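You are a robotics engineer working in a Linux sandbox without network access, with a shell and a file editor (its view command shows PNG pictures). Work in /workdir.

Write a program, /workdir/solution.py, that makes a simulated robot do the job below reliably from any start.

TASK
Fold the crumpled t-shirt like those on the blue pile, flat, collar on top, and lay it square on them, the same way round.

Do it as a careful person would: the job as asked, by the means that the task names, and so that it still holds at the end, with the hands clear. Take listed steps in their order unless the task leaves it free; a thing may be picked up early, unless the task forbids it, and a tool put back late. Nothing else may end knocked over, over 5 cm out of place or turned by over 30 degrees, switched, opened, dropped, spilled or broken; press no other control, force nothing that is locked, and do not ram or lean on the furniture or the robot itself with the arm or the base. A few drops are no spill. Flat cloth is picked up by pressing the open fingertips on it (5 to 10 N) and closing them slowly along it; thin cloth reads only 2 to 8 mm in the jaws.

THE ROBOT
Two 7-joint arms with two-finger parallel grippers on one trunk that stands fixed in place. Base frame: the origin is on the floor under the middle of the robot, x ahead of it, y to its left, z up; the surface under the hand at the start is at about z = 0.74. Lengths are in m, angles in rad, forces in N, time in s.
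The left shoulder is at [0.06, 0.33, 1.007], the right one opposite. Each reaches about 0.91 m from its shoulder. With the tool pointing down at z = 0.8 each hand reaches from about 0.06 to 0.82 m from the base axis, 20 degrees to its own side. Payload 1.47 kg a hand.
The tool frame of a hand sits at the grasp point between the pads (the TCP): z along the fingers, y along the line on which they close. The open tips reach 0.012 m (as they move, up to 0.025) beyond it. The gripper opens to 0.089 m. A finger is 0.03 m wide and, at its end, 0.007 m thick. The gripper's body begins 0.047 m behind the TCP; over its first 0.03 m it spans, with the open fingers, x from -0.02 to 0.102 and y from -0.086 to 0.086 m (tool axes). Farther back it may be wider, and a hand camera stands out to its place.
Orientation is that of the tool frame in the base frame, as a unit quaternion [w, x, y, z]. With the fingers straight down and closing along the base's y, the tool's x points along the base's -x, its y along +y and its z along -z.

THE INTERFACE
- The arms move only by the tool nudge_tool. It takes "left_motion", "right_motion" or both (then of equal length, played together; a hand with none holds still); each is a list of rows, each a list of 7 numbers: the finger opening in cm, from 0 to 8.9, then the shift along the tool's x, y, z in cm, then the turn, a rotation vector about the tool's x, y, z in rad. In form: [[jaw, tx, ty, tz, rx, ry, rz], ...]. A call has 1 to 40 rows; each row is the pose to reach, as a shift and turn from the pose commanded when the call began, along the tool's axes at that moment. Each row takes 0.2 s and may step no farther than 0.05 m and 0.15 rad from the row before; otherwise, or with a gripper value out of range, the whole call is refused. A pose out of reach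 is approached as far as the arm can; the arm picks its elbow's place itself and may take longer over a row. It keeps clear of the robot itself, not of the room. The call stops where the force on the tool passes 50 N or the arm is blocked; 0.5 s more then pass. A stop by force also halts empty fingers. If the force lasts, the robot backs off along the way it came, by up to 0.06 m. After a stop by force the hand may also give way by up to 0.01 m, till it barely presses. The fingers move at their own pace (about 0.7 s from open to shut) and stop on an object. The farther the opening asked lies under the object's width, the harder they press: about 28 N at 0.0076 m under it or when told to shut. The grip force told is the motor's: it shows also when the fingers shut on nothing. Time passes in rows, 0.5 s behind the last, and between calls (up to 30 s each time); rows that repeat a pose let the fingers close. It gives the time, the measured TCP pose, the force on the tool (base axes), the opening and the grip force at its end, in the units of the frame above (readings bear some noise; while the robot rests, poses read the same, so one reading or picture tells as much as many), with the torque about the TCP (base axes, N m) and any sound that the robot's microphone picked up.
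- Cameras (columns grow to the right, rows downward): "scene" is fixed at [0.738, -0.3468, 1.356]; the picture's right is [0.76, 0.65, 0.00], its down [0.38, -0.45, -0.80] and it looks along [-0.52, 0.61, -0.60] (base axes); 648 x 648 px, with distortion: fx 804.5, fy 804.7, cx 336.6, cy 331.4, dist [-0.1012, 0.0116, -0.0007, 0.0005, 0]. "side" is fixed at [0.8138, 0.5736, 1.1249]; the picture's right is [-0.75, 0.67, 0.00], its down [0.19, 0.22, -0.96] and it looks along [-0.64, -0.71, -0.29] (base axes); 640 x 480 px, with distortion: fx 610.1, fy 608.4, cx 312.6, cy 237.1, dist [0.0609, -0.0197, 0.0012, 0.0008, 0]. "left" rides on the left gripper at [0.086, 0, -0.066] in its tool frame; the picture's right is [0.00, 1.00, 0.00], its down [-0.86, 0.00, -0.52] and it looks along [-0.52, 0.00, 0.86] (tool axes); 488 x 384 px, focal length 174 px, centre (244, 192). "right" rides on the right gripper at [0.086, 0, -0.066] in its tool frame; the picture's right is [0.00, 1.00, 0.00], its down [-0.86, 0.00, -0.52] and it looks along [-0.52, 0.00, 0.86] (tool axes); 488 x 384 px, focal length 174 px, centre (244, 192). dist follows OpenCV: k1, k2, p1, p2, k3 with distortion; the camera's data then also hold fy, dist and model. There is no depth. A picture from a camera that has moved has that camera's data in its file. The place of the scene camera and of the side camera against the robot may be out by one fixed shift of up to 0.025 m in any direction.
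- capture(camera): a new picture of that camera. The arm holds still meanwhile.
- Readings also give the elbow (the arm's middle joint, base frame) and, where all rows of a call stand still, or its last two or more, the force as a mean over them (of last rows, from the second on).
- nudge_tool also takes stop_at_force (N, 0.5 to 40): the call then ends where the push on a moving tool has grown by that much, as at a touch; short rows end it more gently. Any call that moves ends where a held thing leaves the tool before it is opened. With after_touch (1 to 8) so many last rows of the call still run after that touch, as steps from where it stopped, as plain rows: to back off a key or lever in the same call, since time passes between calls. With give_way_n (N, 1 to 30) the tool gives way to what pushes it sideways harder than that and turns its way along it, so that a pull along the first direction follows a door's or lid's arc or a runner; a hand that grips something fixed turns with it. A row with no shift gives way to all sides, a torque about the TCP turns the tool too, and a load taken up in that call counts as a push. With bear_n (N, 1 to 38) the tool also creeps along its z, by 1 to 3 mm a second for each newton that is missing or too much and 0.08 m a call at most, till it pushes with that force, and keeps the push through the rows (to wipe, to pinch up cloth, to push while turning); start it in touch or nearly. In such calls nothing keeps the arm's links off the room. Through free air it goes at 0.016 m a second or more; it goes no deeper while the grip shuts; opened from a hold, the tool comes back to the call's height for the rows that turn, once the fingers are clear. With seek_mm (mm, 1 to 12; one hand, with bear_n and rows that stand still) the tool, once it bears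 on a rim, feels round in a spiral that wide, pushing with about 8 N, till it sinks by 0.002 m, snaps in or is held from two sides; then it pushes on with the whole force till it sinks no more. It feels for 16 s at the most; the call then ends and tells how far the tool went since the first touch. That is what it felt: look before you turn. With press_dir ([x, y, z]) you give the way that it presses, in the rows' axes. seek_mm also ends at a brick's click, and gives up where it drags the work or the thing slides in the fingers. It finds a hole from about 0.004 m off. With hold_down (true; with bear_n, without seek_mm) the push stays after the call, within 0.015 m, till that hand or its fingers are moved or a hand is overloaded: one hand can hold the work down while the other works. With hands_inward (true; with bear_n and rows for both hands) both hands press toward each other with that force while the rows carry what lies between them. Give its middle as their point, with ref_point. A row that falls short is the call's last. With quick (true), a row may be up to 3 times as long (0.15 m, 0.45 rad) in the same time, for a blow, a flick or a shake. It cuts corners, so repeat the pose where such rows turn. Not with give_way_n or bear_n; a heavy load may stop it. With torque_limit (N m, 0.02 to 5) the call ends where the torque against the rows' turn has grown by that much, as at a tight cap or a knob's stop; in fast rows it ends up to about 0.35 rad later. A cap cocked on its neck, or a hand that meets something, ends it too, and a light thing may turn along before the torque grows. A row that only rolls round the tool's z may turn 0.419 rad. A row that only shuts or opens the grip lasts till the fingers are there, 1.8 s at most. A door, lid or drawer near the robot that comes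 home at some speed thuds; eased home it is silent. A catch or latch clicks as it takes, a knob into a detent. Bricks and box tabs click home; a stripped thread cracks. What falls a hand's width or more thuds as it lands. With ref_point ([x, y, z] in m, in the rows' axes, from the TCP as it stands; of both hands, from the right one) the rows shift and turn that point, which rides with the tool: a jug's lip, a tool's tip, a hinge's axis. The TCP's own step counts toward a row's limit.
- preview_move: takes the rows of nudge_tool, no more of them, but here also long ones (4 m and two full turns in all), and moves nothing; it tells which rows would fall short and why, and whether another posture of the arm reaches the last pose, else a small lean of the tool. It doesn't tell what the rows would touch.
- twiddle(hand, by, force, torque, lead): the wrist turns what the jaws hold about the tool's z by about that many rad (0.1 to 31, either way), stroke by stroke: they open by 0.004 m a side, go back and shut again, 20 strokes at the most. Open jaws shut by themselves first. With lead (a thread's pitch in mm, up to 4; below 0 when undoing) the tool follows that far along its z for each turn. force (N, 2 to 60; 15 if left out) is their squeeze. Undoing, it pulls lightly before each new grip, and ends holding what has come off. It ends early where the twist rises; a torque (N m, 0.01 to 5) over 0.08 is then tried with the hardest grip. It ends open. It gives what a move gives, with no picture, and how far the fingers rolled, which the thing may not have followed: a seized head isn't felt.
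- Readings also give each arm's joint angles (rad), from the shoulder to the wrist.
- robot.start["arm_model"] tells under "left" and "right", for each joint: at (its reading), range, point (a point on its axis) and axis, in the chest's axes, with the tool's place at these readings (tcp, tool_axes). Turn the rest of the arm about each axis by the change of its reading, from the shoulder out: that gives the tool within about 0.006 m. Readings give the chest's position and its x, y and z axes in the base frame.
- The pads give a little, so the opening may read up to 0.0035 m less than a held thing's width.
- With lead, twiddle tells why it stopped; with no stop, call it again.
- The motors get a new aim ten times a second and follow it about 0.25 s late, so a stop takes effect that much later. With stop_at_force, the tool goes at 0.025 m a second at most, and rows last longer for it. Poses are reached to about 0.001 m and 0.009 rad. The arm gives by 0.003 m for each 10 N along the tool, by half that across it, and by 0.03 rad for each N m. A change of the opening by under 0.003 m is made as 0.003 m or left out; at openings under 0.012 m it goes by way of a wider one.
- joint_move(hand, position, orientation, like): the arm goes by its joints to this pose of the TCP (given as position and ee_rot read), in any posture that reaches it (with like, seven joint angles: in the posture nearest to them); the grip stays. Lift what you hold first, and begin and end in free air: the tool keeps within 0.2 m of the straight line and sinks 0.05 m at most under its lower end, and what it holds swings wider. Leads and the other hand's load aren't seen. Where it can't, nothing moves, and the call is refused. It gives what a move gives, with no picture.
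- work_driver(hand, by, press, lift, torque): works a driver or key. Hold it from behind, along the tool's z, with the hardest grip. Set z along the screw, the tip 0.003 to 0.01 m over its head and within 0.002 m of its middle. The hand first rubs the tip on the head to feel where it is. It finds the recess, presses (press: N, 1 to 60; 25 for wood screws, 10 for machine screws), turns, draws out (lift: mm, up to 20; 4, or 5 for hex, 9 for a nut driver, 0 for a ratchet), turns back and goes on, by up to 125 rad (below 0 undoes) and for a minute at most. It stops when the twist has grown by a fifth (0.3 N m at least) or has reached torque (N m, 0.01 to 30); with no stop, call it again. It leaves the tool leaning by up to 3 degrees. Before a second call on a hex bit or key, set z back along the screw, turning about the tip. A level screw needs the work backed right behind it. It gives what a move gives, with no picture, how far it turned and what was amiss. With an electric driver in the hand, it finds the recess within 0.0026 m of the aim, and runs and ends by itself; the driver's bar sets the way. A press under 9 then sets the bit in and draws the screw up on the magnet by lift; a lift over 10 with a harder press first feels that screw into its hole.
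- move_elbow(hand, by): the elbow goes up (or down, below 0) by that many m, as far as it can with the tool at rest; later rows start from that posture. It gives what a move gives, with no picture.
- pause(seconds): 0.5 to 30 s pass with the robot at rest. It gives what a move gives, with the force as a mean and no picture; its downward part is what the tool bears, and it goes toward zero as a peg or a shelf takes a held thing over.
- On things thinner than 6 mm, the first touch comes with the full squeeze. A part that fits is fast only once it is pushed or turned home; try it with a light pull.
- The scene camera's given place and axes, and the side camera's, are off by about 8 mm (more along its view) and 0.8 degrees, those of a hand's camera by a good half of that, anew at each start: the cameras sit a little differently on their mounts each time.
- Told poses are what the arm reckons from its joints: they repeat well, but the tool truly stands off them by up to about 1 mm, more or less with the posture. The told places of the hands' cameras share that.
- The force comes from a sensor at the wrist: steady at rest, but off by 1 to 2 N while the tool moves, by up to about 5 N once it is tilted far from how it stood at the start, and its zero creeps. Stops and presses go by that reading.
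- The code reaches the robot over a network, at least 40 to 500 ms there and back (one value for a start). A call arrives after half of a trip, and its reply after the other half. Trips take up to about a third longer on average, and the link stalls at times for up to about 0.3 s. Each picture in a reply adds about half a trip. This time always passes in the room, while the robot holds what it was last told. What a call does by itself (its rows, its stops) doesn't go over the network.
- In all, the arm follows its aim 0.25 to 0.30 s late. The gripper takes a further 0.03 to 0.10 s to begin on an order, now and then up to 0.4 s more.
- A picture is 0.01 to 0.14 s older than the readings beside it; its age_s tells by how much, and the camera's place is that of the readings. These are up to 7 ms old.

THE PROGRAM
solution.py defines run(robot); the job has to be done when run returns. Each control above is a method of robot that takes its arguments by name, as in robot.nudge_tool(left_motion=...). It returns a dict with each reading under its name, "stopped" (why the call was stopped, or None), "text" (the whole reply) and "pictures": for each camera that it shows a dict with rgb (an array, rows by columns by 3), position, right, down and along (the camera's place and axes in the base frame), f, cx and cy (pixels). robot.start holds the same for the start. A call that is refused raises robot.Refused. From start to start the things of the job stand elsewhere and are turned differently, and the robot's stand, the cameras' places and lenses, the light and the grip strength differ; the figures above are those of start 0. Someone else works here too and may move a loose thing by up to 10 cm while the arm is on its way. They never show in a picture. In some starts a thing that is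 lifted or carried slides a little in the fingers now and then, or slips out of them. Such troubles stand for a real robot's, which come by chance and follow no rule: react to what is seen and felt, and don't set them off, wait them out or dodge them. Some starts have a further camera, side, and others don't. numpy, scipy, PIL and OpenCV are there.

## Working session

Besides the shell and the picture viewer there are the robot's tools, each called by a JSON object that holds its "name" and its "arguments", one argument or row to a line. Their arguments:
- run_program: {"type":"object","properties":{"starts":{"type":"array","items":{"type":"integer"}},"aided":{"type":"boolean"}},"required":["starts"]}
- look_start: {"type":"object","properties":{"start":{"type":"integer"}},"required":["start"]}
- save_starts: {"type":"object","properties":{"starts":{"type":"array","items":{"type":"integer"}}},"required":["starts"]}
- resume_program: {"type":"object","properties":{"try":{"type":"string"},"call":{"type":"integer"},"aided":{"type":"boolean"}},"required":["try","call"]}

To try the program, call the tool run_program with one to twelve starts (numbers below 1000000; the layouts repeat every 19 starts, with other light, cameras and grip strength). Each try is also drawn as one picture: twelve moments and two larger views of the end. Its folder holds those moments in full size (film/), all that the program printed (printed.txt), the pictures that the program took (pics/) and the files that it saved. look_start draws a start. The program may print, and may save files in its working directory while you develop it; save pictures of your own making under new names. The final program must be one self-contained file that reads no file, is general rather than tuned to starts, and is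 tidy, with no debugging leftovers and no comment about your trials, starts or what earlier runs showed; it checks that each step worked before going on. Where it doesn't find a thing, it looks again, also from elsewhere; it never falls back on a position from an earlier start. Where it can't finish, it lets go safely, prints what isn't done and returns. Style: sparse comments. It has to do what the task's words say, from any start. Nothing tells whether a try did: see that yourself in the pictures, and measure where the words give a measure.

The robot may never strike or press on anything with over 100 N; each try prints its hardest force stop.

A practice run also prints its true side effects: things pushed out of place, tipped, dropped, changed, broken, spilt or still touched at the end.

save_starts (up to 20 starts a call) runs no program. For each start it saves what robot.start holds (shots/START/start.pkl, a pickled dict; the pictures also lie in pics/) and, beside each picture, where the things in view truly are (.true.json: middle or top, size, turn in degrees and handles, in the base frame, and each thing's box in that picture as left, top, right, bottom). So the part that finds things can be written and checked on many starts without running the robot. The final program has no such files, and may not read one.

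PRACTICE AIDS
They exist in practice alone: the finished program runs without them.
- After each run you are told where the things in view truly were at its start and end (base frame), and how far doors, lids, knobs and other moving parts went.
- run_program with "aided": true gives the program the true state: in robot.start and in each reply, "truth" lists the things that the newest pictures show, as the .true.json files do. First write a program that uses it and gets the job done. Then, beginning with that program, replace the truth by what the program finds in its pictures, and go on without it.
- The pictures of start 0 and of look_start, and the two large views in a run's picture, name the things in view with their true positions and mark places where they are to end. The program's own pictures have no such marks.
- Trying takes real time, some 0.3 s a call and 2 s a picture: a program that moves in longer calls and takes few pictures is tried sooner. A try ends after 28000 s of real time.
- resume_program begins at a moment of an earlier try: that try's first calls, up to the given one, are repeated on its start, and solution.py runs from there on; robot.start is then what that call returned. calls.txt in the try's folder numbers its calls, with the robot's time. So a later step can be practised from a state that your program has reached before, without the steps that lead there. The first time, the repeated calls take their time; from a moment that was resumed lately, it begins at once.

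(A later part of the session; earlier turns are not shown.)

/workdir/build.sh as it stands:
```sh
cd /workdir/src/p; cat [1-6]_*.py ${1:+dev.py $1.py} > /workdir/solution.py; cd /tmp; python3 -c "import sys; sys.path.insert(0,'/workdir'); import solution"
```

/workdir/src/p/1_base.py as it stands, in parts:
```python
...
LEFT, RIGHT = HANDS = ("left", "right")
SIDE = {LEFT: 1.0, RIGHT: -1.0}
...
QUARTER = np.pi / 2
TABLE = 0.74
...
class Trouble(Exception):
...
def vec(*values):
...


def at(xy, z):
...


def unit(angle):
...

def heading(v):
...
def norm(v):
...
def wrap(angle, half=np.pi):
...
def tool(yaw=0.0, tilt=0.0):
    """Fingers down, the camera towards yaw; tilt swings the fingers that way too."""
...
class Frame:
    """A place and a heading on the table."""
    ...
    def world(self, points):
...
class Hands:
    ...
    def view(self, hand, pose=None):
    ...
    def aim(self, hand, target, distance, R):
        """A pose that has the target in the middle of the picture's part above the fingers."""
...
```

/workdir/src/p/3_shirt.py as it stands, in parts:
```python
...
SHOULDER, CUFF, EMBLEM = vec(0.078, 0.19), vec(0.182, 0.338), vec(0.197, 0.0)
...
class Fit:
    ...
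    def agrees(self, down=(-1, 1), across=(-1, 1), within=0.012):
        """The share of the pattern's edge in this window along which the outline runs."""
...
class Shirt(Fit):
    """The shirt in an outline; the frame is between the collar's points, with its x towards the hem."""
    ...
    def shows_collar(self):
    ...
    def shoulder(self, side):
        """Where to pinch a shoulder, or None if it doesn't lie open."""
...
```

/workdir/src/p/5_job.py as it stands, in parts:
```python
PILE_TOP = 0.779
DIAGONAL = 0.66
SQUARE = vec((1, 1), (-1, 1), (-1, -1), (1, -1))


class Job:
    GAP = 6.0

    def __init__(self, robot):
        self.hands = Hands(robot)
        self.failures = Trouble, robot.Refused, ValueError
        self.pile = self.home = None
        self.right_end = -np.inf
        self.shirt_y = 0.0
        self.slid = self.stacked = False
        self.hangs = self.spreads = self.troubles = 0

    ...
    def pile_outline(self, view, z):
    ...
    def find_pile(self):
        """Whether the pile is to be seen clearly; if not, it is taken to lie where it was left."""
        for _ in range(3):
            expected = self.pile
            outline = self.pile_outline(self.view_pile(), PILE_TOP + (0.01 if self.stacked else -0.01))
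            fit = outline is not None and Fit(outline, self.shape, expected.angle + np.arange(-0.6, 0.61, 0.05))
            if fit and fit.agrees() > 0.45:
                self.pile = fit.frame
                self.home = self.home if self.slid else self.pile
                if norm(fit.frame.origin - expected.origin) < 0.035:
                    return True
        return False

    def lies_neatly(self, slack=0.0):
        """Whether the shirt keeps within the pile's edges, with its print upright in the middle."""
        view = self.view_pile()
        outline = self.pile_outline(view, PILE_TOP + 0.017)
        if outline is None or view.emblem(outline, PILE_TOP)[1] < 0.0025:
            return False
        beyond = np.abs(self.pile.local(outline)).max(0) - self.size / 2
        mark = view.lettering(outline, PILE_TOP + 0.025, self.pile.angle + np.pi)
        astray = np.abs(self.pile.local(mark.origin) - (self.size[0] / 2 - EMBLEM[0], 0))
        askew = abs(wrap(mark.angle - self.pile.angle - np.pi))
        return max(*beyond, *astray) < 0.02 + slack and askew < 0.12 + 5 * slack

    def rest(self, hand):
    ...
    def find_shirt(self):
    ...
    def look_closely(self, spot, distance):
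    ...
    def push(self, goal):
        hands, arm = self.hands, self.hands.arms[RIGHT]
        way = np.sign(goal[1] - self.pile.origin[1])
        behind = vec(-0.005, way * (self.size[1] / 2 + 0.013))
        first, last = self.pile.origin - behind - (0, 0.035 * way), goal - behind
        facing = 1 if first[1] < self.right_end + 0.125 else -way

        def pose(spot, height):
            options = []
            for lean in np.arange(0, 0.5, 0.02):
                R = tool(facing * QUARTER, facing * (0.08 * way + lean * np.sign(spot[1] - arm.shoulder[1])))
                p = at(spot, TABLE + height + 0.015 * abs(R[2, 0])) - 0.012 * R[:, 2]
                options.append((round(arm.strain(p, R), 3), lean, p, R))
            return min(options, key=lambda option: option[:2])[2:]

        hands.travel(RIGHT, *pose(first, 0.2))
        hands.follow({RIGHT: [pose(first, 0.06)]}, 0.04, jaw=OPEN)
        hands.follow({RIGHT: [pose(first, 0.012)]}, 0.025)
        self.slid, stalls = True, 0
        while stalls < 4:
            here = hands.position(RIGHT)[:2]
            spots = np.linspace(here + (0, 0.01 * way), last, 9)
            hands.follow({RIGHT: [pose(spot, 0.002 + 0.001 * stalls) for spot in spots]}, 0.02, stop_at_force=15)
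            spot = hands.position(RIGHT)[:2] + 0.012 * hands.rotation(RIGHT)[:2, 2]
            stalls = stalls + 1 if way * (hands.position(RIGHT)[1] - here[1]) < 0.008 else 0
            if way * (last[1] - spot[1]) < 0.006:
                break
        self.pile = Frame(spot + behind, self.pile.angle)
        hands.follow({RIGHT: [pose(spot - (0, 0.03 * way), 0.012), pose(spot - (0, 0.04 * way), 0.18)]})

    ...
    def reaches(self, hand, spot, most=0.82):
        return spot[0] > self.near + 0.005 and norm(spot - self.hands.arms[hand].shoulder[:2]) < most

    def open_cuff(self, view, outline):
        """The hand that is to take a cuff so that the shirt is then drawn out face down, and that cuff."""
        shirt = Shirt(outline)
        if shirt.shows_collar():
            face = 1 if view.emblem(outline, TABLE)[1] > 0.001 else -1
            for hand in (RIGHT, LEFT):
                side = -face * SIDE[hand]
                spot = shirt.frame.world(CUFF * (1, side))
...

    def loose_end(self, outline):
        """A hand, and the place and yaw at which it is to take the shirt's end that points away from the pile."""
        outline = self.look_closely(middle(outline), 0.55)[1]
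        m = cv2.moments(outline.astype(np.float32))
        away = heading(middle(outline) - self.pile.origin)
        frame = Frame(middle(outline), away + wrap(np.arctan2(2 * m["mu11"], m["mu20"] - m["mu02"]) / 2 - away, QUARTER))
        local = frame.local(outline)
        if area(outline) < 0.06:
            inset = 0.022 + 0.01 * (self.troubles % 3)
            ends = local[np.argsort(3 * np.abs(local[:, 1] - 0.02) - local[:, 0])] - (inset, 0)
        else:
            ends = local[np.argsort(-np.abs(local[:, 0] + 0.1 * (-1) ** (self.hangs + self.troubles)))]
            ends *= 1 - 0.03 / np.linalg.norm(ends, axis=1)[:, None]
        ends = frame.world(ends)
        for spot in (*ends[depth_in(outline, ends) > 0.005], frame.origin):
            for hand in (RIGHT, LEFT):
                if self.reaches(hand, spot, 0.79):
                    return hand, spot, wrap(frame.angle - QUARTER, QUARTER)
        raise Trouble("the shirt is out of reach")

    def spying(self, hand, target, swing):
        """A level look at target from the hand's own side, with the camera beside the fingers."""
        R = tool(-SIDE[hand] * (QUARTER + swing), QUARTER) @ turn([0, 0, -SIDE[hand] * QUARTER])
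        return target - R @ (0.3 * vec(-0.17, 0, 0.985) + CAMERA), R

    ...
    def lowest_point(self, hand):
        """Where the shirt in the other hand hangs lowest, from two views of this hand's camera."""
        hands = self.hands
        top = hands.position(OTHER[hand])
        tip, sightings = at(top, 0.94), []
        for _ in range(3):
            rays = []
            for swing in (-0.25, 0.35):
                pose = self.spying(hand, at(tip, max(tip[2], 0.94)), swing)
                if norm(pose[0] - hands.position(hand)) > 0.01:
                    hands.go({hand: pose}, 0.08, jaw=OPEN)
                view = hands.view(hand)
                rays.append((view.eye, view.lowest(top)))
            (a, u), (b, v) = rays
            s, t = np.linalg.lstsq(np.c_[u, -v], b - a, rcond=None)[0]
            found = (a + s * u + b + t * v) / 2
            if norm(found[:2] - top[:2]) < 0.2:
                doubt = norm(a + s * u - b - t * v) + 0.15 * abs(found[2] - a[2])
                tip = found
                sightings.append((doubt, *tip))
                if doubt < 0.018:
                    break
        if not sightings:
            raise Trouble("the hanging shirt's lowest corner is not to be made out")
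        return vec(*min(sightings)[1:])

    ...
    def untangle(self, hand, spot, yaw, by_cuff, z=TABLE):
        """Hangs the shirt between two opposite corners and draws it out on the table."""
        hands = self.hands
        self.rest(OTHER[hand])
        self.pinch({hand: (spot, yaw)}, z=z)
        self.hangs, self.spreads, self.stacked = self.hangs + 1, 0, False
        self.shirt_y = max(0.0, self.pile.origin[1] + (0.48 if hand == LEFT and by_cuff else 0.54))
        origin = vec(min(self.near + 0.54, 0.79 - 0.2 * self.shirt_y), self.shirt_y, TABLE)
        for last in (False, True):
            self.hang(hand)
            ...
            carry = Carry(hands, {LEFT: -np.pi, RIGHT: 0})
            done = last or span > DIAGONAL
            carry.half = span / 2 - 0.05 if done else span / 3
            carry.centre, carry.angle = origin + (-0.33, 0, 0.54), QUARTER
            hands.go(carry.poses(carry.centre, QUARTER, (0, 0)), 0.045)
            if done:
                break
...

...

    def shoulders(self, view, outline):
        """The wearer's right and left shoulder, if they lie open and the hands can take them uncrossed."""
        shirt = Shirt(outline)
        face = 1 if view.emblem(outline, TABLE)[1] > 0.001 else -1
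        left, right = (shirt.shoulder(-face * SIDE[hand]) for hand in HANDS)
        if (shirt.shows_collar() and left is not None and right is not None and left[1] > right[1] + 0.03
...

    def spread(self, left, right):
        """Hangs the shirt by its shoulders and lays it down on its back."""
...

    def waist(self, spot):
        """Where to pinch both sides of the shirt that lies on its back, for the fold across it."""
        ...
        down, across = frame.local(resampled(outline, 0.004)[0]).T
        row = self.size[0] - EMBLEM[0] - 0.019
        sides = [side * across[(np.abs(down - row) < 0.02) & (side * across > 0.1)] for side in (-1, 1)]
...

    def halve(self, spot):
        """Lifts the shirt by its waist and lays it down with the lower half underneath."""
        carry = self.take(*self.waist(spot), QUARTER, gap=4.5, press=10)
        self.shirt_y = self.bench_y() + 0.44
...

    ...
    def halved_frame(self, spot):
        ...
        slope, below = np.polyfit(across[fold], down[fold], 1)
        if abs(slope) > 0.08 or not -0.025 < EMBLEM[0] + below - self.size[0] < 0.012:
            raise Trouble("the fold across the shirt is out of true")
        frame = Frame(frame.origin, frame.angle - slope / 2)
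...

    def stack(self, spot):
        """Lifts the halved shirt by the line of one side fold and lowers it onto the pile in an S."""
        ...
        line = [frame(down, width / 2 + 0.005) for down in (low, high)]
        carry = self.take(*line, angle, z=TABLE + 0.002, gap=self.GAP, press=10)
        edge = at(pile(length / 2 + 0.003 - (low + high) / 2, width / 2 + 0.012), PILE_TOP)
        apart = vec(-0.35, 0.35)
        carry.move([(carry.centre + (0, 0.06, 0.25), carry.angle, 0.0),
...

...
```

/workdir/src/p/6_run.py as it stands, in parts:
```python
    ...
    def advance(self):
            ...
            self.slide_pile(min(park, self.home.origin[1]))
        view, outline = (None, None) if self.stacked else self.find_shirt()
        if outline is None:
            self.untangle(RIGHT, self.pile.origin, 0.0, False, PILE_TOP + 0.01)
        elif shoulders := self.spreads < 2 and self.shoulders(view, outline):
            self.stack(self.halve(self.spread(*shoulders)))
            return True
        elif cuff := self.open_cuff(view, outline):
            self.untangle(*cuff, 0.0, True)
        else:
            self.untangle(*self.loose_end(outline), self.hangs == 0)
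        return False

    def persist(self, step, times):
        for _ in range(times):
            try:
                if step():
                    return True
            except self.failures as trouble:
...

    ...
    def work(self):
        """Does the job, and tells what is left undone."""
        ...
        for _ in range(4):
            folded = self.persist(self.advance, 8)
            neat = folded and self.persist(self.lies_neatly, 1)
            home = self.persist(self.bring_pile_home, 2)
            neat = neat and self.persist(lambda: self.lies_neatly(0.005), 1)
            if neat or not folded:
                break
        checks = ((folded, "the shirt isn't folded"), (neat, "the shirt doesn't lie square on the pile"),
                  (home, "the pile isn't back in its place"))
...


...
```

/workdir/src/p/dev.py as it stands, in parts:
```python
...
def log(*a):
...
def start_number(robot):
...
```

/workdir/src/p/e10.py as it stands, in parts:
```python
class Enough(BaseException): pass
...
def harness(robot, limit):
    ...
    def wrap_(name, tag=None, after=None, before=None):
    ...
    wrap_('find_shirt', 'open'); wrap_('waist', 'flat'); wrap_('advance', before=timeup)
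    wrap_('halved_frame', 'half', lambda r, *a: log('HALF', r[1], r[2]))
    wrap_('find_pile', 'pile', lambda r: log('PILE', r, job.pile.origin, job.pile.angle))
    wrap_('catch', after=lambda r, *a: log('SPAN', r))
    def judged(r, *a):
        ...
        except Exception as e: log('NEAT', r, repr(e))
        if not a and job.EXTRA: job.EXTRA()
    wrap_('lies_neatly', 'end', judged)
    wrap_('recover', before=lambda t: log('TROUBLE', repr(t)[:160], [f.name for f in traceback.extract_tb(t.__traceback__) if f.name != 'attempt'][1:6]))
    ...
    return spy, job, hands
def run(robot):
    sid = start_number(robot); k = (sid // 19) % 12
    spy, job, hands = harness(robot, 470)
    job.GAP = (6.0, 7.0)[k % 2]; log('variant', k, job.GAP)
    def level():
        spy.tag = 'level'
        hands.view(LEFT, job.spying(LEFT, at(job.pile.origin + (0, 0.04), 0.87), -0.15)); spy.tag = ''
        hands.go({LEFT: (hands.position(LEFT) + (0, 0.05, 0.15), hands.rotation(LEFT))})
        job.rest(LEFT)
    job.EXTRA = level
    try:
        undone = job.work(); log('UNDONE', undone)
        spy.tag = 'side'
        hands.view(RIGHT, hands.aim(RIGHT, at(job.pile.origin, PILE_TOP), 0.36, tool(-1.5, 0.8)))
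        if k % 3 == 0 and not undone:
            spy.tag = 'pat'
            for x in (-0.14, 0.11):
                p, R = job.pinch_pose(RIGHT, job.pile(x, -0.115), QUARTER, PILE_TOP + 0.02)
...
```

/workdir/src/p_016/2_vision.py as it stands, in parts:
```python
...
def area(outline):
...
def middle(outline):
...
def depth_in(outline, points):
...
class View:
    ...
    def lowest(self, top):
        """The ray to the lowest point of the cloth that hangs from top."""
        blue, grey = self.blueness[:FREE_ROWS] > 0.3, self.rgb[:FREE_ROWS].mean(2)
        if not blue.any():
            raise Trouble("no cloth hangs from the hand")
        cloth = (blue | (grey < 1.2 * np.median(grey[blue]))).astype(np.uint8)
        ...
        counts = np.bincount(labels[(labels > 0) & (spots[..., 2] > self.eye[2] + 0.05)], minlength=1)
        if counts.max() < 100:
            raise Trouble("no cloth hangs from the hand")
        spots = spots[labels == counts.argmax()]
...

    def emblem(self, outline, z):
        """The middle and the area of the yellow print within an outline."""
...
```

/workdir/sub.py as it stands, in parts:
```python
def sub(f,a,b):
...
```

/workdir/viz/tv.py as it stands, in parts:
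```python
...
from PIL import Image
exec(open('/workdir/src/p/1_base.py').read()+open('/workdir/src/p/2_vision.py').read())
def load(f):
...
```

```bash
cd /workdir; cp -r src/p src/p_020; cat sub.py; PYTHONPATH=/workdir python3 - <<'E'
from sub import sub
sub('5_job.py','''DIAGONAL = 0.66
''','''DIAGONAL = 0.66
CREEP = 0.058  # A shirt on the pile runs ahead by this share of the way that the pile is slid.
PATIENCE = 800
''')
sub('5_job.py','''    GAP = 6.0

''','''    LEAD = 1.0

''')
sub('5_job.py','gap=self.GAP','gap=6.5')
sub('5_job.py','''            if fit and fit.agrees() > 0.45:
                self.pile = fit.frame
                self.home = self.home if self.slid else self.pile
                if norm(fit.frame.origin - expected.origin) < 0.035:
                    return True
''','''            if fit and fit.agrees() > 0.45:
                unmoved = norm(fit.frame.origin - expected.origin) < 0.035
                self.pile = Frame(expected.origin, fit.frame.angle) if unmoved and self.stacked else fit.frame
                self.home = self.home if self.slid else self.pile
                if unmoved:
                    return True
''')
sub('5_job.py','''    def lies_neatly(self, slack=0.0):''','''    def lies_neatly(self):''')
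sub('5_job.py','''self.pile_outline(view, PILE_TOP + 0.017)''','''self.pile_outline(view, PILE_TOP + 0.025)''')
sub('5_job.py','''        return max(*beyond, *astray) < 0.02 + slack and askew < 0.12 + 5 * slack''','''        return max(*beyond, *astray) < 0.023 and askew < 0.12''')
sub('5_job.py','''(0, 0.035 * way), goal - behind''','''(0, way * (0.075 if self.stacked else 0.035)), goal - behind''')
sub('5_job.py','''        return spot[0] > self.near + 0.005 and norm(spot - self.hands.arms[hand].shoulder[:2]) < most

    def open_cuff(self, view, outline):
        """The hand that is to take a cuff so that the shirt is then drawn out face down, and that cuff."""
        shirt = Shirt(outline)
        if shirt.shows_collar():
            face = 1 if view.emblem(outline, TABLE)[1] > 0.001 else -1
            for hand in (RIGHT, LEFT):
''','''        return (spot[0] > self.near + 0.005 and SIDE[hand] * spot[1] > -0.24
                and norm(spot - self.hands.arms[hand].shoulder[:2]) < most)

    def open_cuff(self, shirt, face):
        """The hand that is to take a cuff so that the shirt is then drawn out face down, and that cuff."""
        if shirt.shows_collar():
            for hand in (RIGHT, LEFT):
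''')
s=open('/workdir/src/p/5_job.py').read()
a=s.index('    def loose_end'); b=s.index('    def spying')
s=s[:a]+'''    def loose_end(self, outline):
        """A hand, the place and yaw at which it is to take the shirt, and whether that may be a corner.

        A heap is taken by the end that points away from the pile, any other shape by its nearest corner.
        """
        outline = self.look_closely(middle(outline), 0.55)[1]
        centre, heap = middle(outline), area(outline) < 0.06
        if heap:
            m, away = cv2.moments(outline.astype(np.float32)), heading(centre - self.pile.origin)
            frame = Frame(centre, away + wrap(np.arctan2(2 * m["mu11"], m["mu20"] - m["mu02"]) / 2 - away, QUARTER))
            local, inset = frame.local(outline), 0.022 + 0.01 * (self.troubles % 3)
            ends = frame.world(local[np.argsort(3 * np.abs(local[:, 1] - 0.02) - local[:, 0])] - (inset, 0))
            yaw = wrap(frame.angle - QUARTER, QUARTER)
        else:
            ends = outline[np.argsort(outline @ unit((0, 0.4, -0.4)[self.troubles % 3]))] - centre
            ends, yaw = centre + ends * (1 - 0.03 / np.linalg.norm(ends, axis=1)[:, None]), 0.0
        for spot in (*ends[depth_in(outline, ends) > 0.005], centre):
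            for hand in (RIGHT, LEFT):
                if self.reaches(hand, spot, 0.79):
                    return hand, spot, yaw, not heap or self.hangs == 0
        raise Trouble("the shirt is out of reach")

'''+s[b:]
open('/workdir/src/p/5_job.py','w').write(s)
sub('5_job.py','''            (a, u), (b, v) = rays
''','''            (a, u), (b, v) = rays
            if u is None or v is None:
                tip = at(top, 1.22)
                continue
''')
sub('5_job.py','''            if norm(found[:2] - top[:2]) < 0.2:''','''            if norm(found[:2] - top[:2]) < 0.2 and found[2] < top[2] - 0.3:''')
sub('2_vision.py','''        """The ray to the lowest point of the cloth that hangs from top."""''','''        """The ray to the lowest point of the cloth that hangs from top, if any is seen."""''')
sub('2_vision.py','''        if not blue.any():
            raise Trouble("no cloth hangs from the hand")''','''        if not blue.any():
            return None''')
sub('2_vision.py','''        if counts.max() < 100:
            raise Trouble("no cloth hangs from the hand")''','''        if counts.max() < 100:
            return None''')
s=open('/workdir/src/p/5_job.py').read().replace('by_cuff','by_corner'); open('/workdir/src/p/5_job.py','w').write(s)
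sub('5_job.py','''            done = last or span > DIAGONAL
            carry.half = span / 2 - 0.05 if done else span / 3
''','''            done = last or (by_corner and span > DIAGONAL)
            carry.half = max(span / 2 - 0.05 if done else span / 3, 0.115)
''')
sub('5_job.py','''    def shoulders(self, view, outline):
        """The wearer's right and left shoulder, if they lie open and the hands can take them uncrossed."""
        shirt = Shirt(outline)
        face = 1 if view.emblem(outline, TABLE)[1] > 0.001 else -1
''','''    def shoulders(self, shirt, face):
        """The wearer's right and left shoulder, if they lie open and the hands can take them uncrossed."""
''')
sub('5_job.py','''    def waist(self, spot):''','''    def waist(self, spot, sag):''')
sub('5_job.py','''EMBLEM[0] - 0.019''','''EMBLEM[0] - 0.008 - sag''')
sub('5_job.py','''    def halve(self, spot):''','''    def halve(self, spot, sag):''')
sub('5_job.py','''self.waist(spot), QUARTER''','''self.waist(spot, sag), QUARTER''')
sub('5_job.py','''        if abs(slope) > 0.08 or not -0.025 < EMBLEM[0] + below - self.size[0] < 0.012:
''','''        if abs(slope) > 0.06 or not -0.018 < EMBLEM[0] + below - self.size[0] < 0.007:
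''')
sub('5_job.py','''        edge = at(pile(length / 2 + 0.003 - (low + high) / 2, width / 2 + 0.012), PILE_TOP)
''','''        lead = vec(0, self.LEAD * CREEP * (pile.origin[1] - self.home.origin[1]))
        edge = at(pile(length / 2 + 0.003 - (low + high) / 2, width / 2 + 0.016) + lead, PILE_TOP)
''')
s=open('/workdir/src/p/6_run.py').read()
a=s.index('        view, outline = (None'); b=s.index('    def persist')
s=s[:a]+'''        view, outline = (None, None) if self.stacked else self.find_shirt()
        if outline is None:
            collar = self.pile(self.size[0] / 2 - 0.04, 0)
            self.untangle(RIGHT, self.pile.origin if self.troubles % 2 else collar, 0.0, False, PILE_TOP + 0.01)
            return False
        shirt, face = Shirt(outline), 1 if view.emblem(outline, TABLE)[1] > 0.001 else -1
        if shoulders := self.spreads < 3 and self.shoulders(shirt, face):
            # Held by the back of its shoulders, the shirt's front sags a little.
            self.stack(self.halve(self.spread(*shoulders), sag=0.009 if face < 0 else 0.0))
            return True
        if cuff := self.open_cuff(shirt, face):
            self.untangle(*cuff, 0.0, True)
        else:
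            self.untangle(*self.loose_end(outline))
        return False

'''+s[b:]
open('/workdir/src/p/6_run.py','w').write(s)
sub('6_run.py','''            folded = self.persist(self.advance, 8)
            neat = folded and self.persist(self.lies_neatly, 1)
            home = self.persist(self.bring_pile_home, 2)
            neat = neat and self.persist(lambda: self.lies_neatly(0.005), 1)
            if neat or not folded:
                break
''','''            folded = self.persist(self.advance, 10)
            home = self.persist(self.bring_pile_home, 2)
            neat = folded and self.persist(self.lies_neatly, 1)
            if neat or not folded or self.hands.state["time"] > PATIENCE:
                break
            self.troubles = 0
''')
E
sed -n '/def halved_frame/,/^    # The whole/p' src/p/5_job.py; cat dry/all.sh; sed -n 1,200p dry/fake.py | head -120
```

```text
def sub(f,a,b):
    f='/workdir/src/p/'+f
    s=open(f).read(); assert s.count(a)==1,(f,a,s.count(a)); open(f,'w').write(s.replace(a,b))
    def halved_frame(self, spot):
        """The frame of the shirt folded in half, and how far down its fold lies, and how aslant."""
        view, outline = self.look_closely(spot - (0, 0.06), 0.5)
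        frame = view.lettering(outline, TABLE + 0.008, np.pi)
        down, across = frame.local(resampled(outline, 0.004)[0]).T
        fold = (down > 0.1) & (np.abs(across) < 0.17)
        if np.count_nonzero(fold) < 40:
            raise Trouble("the fold is not to be seen")
        slope, below = np.polyfit(across[fold], down[fold], 1)
        if abs(slope) > 0.06 or not -0.018 < EMBLEM[0] + below - self.size[0] < 0.007:
            raise Trouble("the fold across the shirt is out of true")
        frame = Frame(frame.origin, frame.angle - slope / 2)
        return Frame(frame.world(-EMBLEM), frame.angle), EMBLEM[0] + below, slope

    def stack(self, spot):
        """Lifts the halved shirt by the line of one side fold and lowers it onto the pile in an S."""
        self.halved_frame(spot)
        if not self.slide_pile(self.bench_y()):
            raise Trouble("the pile is not to be seen clearly")
        frame, length, slant = self.halved_frame(spot)
        width, pile = self.size[1], self.pile
        low = length + slant * width / 4 - 0.013
        high = np.clip(2 * length - LENGTH + slant * width + 0.055, 0.06, low - 0.225)
        angle = pile.angle + np.pi
        line = [frame(down, width / 2 + 0.005) for down in (low, high)]
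        carry = self.take(*line, angle, z=TABLE + 0.002, gap=6.5, press=10)
        lead = vec(0, self.LEAD * CREEP * (pile.origin[1] - self.home.origin[1]))
        edge = at(pile(length / 2 + 0.003 - (low + high) / 2, width / 2 + 0.016) + lead, PILE_TOP)
        apart = vec(-0.35, 0.35)
        carry.move([(carry.centre + (0, 0.06, 0.25), carry.angle, 0.0),
                    (at(carry.centre, PILE_TOP + 0.53), angle, apart),
                    (edge + at(-0.2 * pile.axes[1], 0.53), angle, apart)])
        carry.tighten(0.012)
        self.hands.wait(1.0)
        carry.lay(edge, [(-0.19, 0.50, apart), (-0.055, 0.38, apart), (0.03, 0.29, apart), (0, 0.255, apart),
                         (-0.15, 0.13, apart), (0.045 - width, 0.05, (-0.1, 0.35)), (-width, 0.02, (0, 0.35))])
        self.release()
        self.stacked = True

    # The whole job
cd /tmp; (python3 /workdir/dry/fake.py 17 2 16 9 0 2>&1 | cut -c1-200 > /tmp/o1 &  python3 /workdir/dry/fake.py 1 4 5 6 14 2>&1 | cut -c1-200 > /tmp/o2; wait); cat /tmp/o1 /tmp/o2 | awk '!($3=="arms" && $5>0.13)'
# kinematic fake robot with a toy renderer
import pickle, numpy as np, sys, json, cv2, os
from scipy.spatial.transform import Rotation as Rot
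sys.path.insert(0,'/workdir'); import solution as S
PILES=[(.554,-.374),(.454,-.274),(.404,-.524),(.554,-.374),(.554,-.574),(.554,-.274),(.504,-.624),(.454,-.474),(.454,-.724),(.454,-.774),(.5,-.52),(.454,-.674),(.454,-.674),(.404,-.524),(.504,-.674),(.454,-.474),(.404,-.674),(.404,-.024),(.504,-.424)]
class Refused(Exception): pass
def ik(arm,p,R,q,n=25):
    q=np.array(q,float)
    for _ in range(n):
        p1,R1,pts,ax=arm.forward(q); miss=np.r_[p-p1,0.3*S.rotvec(R@R1.T)]
        if S.norm(miss)<5e-4 : break
        J=np.vstack([np.cross(ax,p1-pts).T,0.3*ax.T])
        for _2 in range(3):
            inv=J.T@np.linalg.inv(J@J.T+(1e-4+0.02*S.norm(miss))*np.eye(6))
            st=inv@miss-0.0*q[2]*(np.eye(7)-inv@J)[:,2]*(_<n-8)
            hit=((q+st<arm.limits[:,0]+.03)|(q+st>arm.limits[:,1]-.03))&(np.abs(J).sum(0)>0)
            if not hit.any(): break
            J[:,hit]=0
        q=np.clip(q+st*min(1,.4/(np.abs(st).max()+1e-9)),arm.limits[:,0]+.03,arm.limits[:,1]-.03)
    p1,R1,*_=arm.forward(q)
    return q,S.norm(np.r_[p-p1,0.3*S.rotvec(R@R1.T)])
def segd(A,B):
    a=np.vstack([np.linspace(A[i],A[i+1],6) for i in range(len(A)-1)]); b=np.vstack([np.linspace(B[i],B[i+1],6) for i in range(len(B)-1)])
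    return np.linalg.norm(a[:,None]-b,axis=2).min()
class Fake:
    Refused=Refused
    def __init__(s,i):
        s.sid=i
        s.start=pickle.load(open(f'/workdir/shots/{i%19}/start.pkl','rb'))
        T=sum([json.load(open(f'/workdir/shots/{i%19}/pics/000_{c}.true.json'))['things'] for c in ('right','left','scene')],[])
        c=PILES[i%19]; s.pile=S.Frame(c,0.017); s.home=np.array(c[:2])
        t=[t for t in T if t['name']=='blue t-shirt']; s.heap=np.array(t[0]['centre'][:2] if t else s.home+(0,.45))
        s.flat=[(s.heap+np.array([(0.11*np.cos(a),0.15*np.sin(a)) for a in np.arange(0,6.28,.2)]),0.745,'b')]
        s.hang=None; s.lays=0
        s.st=dict(s.start); s.arm={h:S.Arm(s.start,h) for h in S.HANDS}; s.n=0; s.notes={}
    def who(s):
        f=sys._getframe(1); n=[]
        while f:
            if f.f_code.co_filename.endswith('solution.py') and f.f_code.co_name not in ('play','follow','go','call','move','travel','grip'): n.append(f'{f.f_code.co_name}:{f.f_lineno}')
            f=f.f_back
        return '<'.join(n[:2])
    def note(s,kind,val,*info):
        k=(s.n,s.who(),kind)
        if val>s.notes.get(k,(-9,))[0]: s.notes[k]=(round(float(val),3),*info)
    def setp(s,h,p,R):
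        q0=np.array(s.st[h+'_joint angles']); q,e=ik(s.arm[h],p,R,q0)
        if e>0.008:
            s.note('short '+h,e,p.round(2).tolist(),q.round(1).tolist())
            q2=s.arm[h].posture(p,R); q2,e2=ik(s.arm[h],p,R,q2)
            if e2<e-0.005: q=q2
        x,y,z,w=Rot.from_matrix(R).as_quat(); s.st[h+'_position']=p.tolist(); s.st[h+'_ee_rot']=[w,x,y,z]; s.st[h+'_joint angles']=q.tolist()
    def clear(s):
        C={}
        for h in S.HANDS:
            p,R,pts,ax=s.arm[h].forward(np.array(s.st[h+'_joint angles'])); C[h]=[pts[1],pts[3],pts[4],pts[6],p-0.06*R[:,2]]
            low=min(pts[3][2],pts[4][2],pts[6][2],(p+R@S.CAMERA)[2]+.03)
            wall=min(pts[2][1],pts[3][1],pts[4][1],pts[6][1],(p+R@S.CAMERA)[1]+.03,(p+R@(0,.05,-.06))[1]+.02,(p+R@(0,-.05,-.06))[1]+.02)-(s.home[1]-.41)
            if wall<0.06: s.note('wall',0.06-wall,round(wall,3),p.round(2).tolist(),np.round(s.st[h+'_joint angles'],1).tolist())
            if abs(s.st[h+'_joint angles'][2])>1.2: s.note('drift '+h,abs(s.st[h+'_joint angles'][2]),p.round(2).tolist(),np.round(s.st[h+'_joint angles'],1).tolist())
            if low<0.82: s.note('low '+h,0.82-low)
        d=segd(C['left'],C['right'])
        if d<0.17: s.note('arms',0.17-d,round(d,3))
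    def nudge_tool(s,left_motion=None,right_motion=None,quick=False,**k):
        s.st=dict(s.st); s.n+=1
        M={h:m for h,m in (('left',left_motion),('right',right_motion)) if m}; n=len(next(iter(M.values()))); assert 1<=n<=40
        B={h:(np.array(s.st[h+'_position']),Rot.from_quat(np.roll(s.st[h+'_ee_rot'],-1)).as_matrix()) for h in M}; L=dict(B); f=3 if quick else 1
        for i in range(n):
            for h,m in M.items():
                r=m[i]; p0,R0=B[h]; lp,lR=L[h]
                p=p0+R0@np.array(r[1:4])/100; R=R0@Rot.from_rotvec(r[4:]).as_matrix()
                assert 0<=r[0]<=8.9
                assert np.linalg.norm(p-lp)<=0.05*f and Rot.from_matrix(lR.T@R).magnitude()<=0.15*f,(np.linalg.norm(p-lp),Rot.from_matrix(lR.T@R).magnitude())
                s.setp(h,p,R); L[h]=p,R; s.st[h+'_opening']=max(0.004,r[0]/100)
            s.clear()
        s.st['time']=round(s.st['time']+0.2*n+0.8,1); s.st['stopped']=None
        return s.st
    def joint_move(s,hand,position,orientation,like):
        s.st=dict(s.st); s.n+=1; s.st[hand+'_joint angles']=like; w,x,y,z=orientation
        s.setp(hand,np.array(position),Rot.from_quat([x,y,z,w]).as_matrix()); s.clear(); s.st['time']+=3; s.st['stopped']=None; return s.st
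    def capture(s,camera):
        s.n+=1; h=camera; p=np.array(s.st[h+'_position']); R=Rot.from_quat(np.roll(s.st[h+'_ee_rot'],-1)).as_matrix()
        a=np.array([-.52,0,.86]); a/=S.norm(a); d=np.array([-a[2],0,a[0]]); A=R@np.array([(0,1,0),d,a]).T; eye=p+R@S.CAMERA
        r,c=np.indices((384,488)); rays=np.dstack([(c-244)/174,(r-192)/174,np.ones(r.shape)])@A.T
        im=np.full((384,488,3),120,'u1'); col={'w':(190,140,90),'b':(40,70,160),'y':(220,200,40)}
        x,y=s.home; sq=np.array([(1,1),(-1,1),(-1,-1),(1,-1)])
        P=[(np.array([(x-.225,y-.41),(x+.47,y-.41),(x+.47,y+1.18),(x-.225,y+1.18)]),.74,'w')]+s.flat
        o=np.array([(.165,.139),(-.179,.139),(-.179,-.139),(.165,-.139),(.179,-.07),(.165,-.03),(.165,.03),(.179,.07)])
        P+=[(s.pile.world(o),.77,'b'),*(getattr(s,'top',[]) or [(s.pile.world(sq*.032+(-.05,0)),.779,'y')])]
        for poly,z,k in P:
            t=(z-eye[2])/np.minimum(rays[...,2],-1e-4); q=eye[:2]+rays[...,:2]*t[...,None]
            ij=np.clip((q-S.CORNER)/S.CELL,-9,9999).astype('f4')
            m=cv2.remap(S.filled(poly),ij[...,::-1].copy(),None,cv2.INTER_NEAREST); im[m>0]=col[k]
        if s.hang:
            top=np.array(s.st[s.hang+'_position']); tip=top+(0.03,0.02,-0.76)
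            for u in np.linspace(0,1,300):
                v=(tip+u*(top-tip)-eye)@A
                if v[2]>0.05: cv2.circle(im,tuple(np.clip(np.array([244,192])+174*v[:2]/v[2],-999,999).astype(int).tolist()),int(174*min(.08,.003+u*.4)/v[2]),col['b'],-1)
        st=dict(s.st); st['pictures']={h:dict(rgb=im,position=eye.tolist(),right=A[:,0].tolist(),down=A[:,1].tolist(),along=A[:,2].tolist(),f=174.,cx=244.,cy=192.)}; st['truth']=None
        return st
    def pause(s,seconds): s.n+=1; s.st=dict(s.st); s.st['time']+=seconds; return s.st
def after(name,fn):
    o=getattr(S.Job,name)
    def w(job,*a,**k): r=o(job,*a,**k); fn(job,r,*a); return r
    setattr(S.Job,name,w)
sq=np.array([(1,1),(-1,1),(-1,-1),(1,-1)])
def face(c,poly): fr=S.Frame(c+(.197,0),np.pi); F.flat=[(fr.world(poly),.744,'b'),(fr.world(S.EMBLEM+(.022,.05)*sq),.745,'y')]
def hang(job,r,hand): F.hang=hand; F.flat=[]; F.top=[]
def laid(job,r,*a):
    F.hang=None; g=[job.hands.position(h)[:2] for h in S.HANDS]; c=(g[0]+g[1])/2
    v=S.vec(.678,-.235)-S.vec(.18,.364); fr=S.Frame((0,0),S.heading(g[0]-g[1])-S.heading(v)); fr.origin=c-fr.world(S.vec(.43,.064))
    P=S.SHIRT.copy(); k=S.unit(S.heading(v)+S.QUARTER); dd=(P-S.vec(.43,.064))@k
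    fr.origin=c-(fr.world(S.vec(.43,.064))-fr.origin); 
    if fr.world(S.vec(0,0))[0]>c[0]:
        fr=S.Frame((0,0),S.heading(g[0]-g[1])-S.heading(v*(1,-1))); fr.origin=c-fr.world(S.vec(.43,-.064))
    m=-1 if a[0]=='left' and a[3] and F.lays else 1; F.lays+=1
    fr=S.Frame((0,0),0.68*m); fr.origin=c-fr.world(S.vec(.43,-.064*m))+(0.03,0)
    F.flat=[(fr.world(P),.744,'b')]
    if a[0]=='left' and F.lays==1: fr=S.Frame((0,0),-0.68); fr.origin=c-fr.world(S.vec(.43,.064))+(.03,0); F.flat=[(fr.world(P),.744,'b'),(fr.world(S.EMBLEM+(.022,.05)*sq),.745,'y')]
after('hang',hang); after('untangle',laid)
after('spread',lambda job,r,*a: face(r,np.clip(S.SHIRT,(-9,-.28),(9,.28))))
```

```bash
cd /workdir; python3 - <<'E'
s=open('src/p/e10.py').read()
s=s[:s.index('def run(robot):')].replace('PILE_TOP + 0.017','PILE_TOP + 0.025')
s=s.replace("        if not a and job.EXTRA: job.EXTRA()\n","")
s=s.replace("wrap_('halved_frame', 'half', lambda r, *a: log('HALF', r[1], r[2]))","wrap_('halved_frame', 'half', lambda r, *a: log('HALF', r[1], r[2]))\n    wrap_('stack', after=lambda r, *a: log('STACKED', hands.state['time']))")
s+='''def run(robot):
    sid = start_number(robot); k = (sid // 19) % 12
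    spy, job, hands = harness(robot, 560)
    job.LEAD = 0.65 if k % 3 == 2 else 1.0; log('variant', k, job.LEAD)
    judge = job.lies_neatly; n = [0]
    def forced():
        n[0] += 1
        return judge() and (n[0] > 1 or hands.state['time'] > 330)
    job.lies_neatly = forced
    try:
        undone = job.work(); log('UNDONE', undone)
        spy.tag = 'side'
        hands.view(RIGHT, hands.aim(RIGHT, at(job.pile.origin, PILE_TOP), 0.36, tool(-1.5, 0.8)))
        job.rest(RIGHT)
    except Enough: log('ENOUGH')
    except Exception: log('FAIL', traceback.format_exc()[-400:])
'''
open('src/p/e11.py','w').write(s)
E
sh build.sh e11; sed -n 120,200p dry/fake.py; time sh dry/all.sh
```

```text
after('spread',lambda job,r,*a: face(r,np.clip(S.SHIRT,(-9,-.28),(9,.28))))
after('halve',lambda job,r,*a: face(r,np.clip(S.SHIRT,(-9,-.28),(0.356,.28))))
def pushed(job,r,g): F.pile=S.Frame(g,F.pile.angle); F.top=[(F.pile.world(sq*(.022,.05)+(-.015,0)),.8,'y')] if job.stacked else []
after('push',pushed)
def stacked(job,r,*a): F.flat=[]; F.top=[(F.pile.world(sq*(.022,.05)+(-.015,0)),.8,'y')]
after('stack',stacked)
if __name__=='__main__':
    os.makedirs('/tmp/dry',exist_ok=True); os.chdir('/tmp/dry')
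    for i in sys.argv[1:]:
        S.LOGF=open(f'/tmp/dry/log{i}.txt','w')
        F=Fake(int(i)); S.run(F); print('==',i,F.home.round(2),'time',round(F.st['time']),'calls',F.n)
        for k,v in F.notes.items(): print('  ',*k,*v)
        t=open(f'/tmp/dry/log{i}.txt').read()
        if 'TROUBLE' in t: print(t[t.index('TROUBLE'):][:330])
        if 'FAIL' in t: print(t[t.index('FAIL'):])
== 17 [ 0.4  -0.02] time 498 calls 256
   65 untangle:900<advance:1053 drift left 1.254 [0.39, 0.63, 1.3] [1.2, -0.4, -1.3, 1.1, -0.6, 2.0, -2.0]
   66 lay:553<untangle:907 drift left 2.069 [0.72, 0.69, 0.78] [2.1, -1.3, -2.1, 1.1, -1.2, 1.0, -1.6]
   67 release:737<untangle:909 drift left 2.069 [0.72, 0.69, 0.78] [2.1, -1.3, -2.1, 1.1, -1.2, 1.0, -1.6]
   68 release:742<untangle:909 drift left 2.032 [0.71, 0.68, 0.82] [2.1, -1.2, -2.0, 1.2, -1.2, 1.1, -1.6]
   77 hang:836<untangle:894 wall 0.009 0.051 [0.46, -0.08, 1.58] [0.8, -0.2, -0.2, 1.2, -0.1, 0.9, 0.2]
   86 untangle:900<advance:1053 wall 0.029 0.031 [0.43, -0.03, 1.54] [1.0, -0.3, -0.3, 1.3, 0.0, 0.9, -0.3]
   174 untangle:900<advance:1045 wall 0.002 0.058 [0.42, 0.01, 1.51] [0.6, -0.3, 0.1, 1.4, 0.2, 0.9, -0.4]
== 2 [ 0.4  -0.52] time 400 calls 198
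   37 lay:553<untangle:907 drift right 1.241 [0.54, -0.36, 0.97] [1.1, 0.1, -1.2, 2.0, 0.1, 1.1, -1.7]
== 16 [ 0.4  -0.67] time 405 calls 198
== 9 [ 0.45 -0.77] time 408 calls 200
== 0 [ 0.55 -0.37] time 481 calls 244
== 1 [ 0.45 -0.27] time 431 calls 219
   57 untangle:900<advance:1053 drift left 1.402 [0.42, 0.52, 1.3] [1.3, -0.3, -1.4, 1.0, -0.3, 2.1, -1.8]
   58 lay:553<untangle:907 drift left 2.231 [0.75, 0.58, 0.78] [2.3, -1.2, -2.2, 1.1, -1.0, 1.0, -1.5]
   59 release:737<untangle:909 drift left 2.231 [0.75, 0.58, 0.78] [2.3, -1.2, -2.2, 1.1, -1.0, 1.0, -1.5]
   60 release:742<untangle:909 drift left 2.197 [0.74, 0.57, 0.82] [2.3, -1.1, -2.2, 1.1, -1.0, 1.1, -1.5]
== 4 [ 0.55 -0.57] time 398 calls 198
   118 release:742<untangle:903 short right 0.015 [0.46, -0.25, 1.44] [0.2, 0.4, -0.0, -0.0, 0.0, 2.2, -1.4]
== 5 [ 0.55 -0.27] time 504 calls 260
== 6 [ 0.5  -0.62] time 401 calls 198
   118 release:742<untangle:903 short right 0.015 [0.46, -0.25, 1.44] [0.2, 0.4, 0.0, -0.0, -0.0, 2.2, -1.4]
== 14 [ 0.5  -0.67] time 404 calls 198
   118 release:742<untangle:903 short right 0.015 [0.46, -0.25, 1.44] [0.2, 0.4, 0.1, -0.0, -0.1, 2.2, -1.4]
real	0m47.239s
user	1m25.684s
sys	0m5.877s
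```

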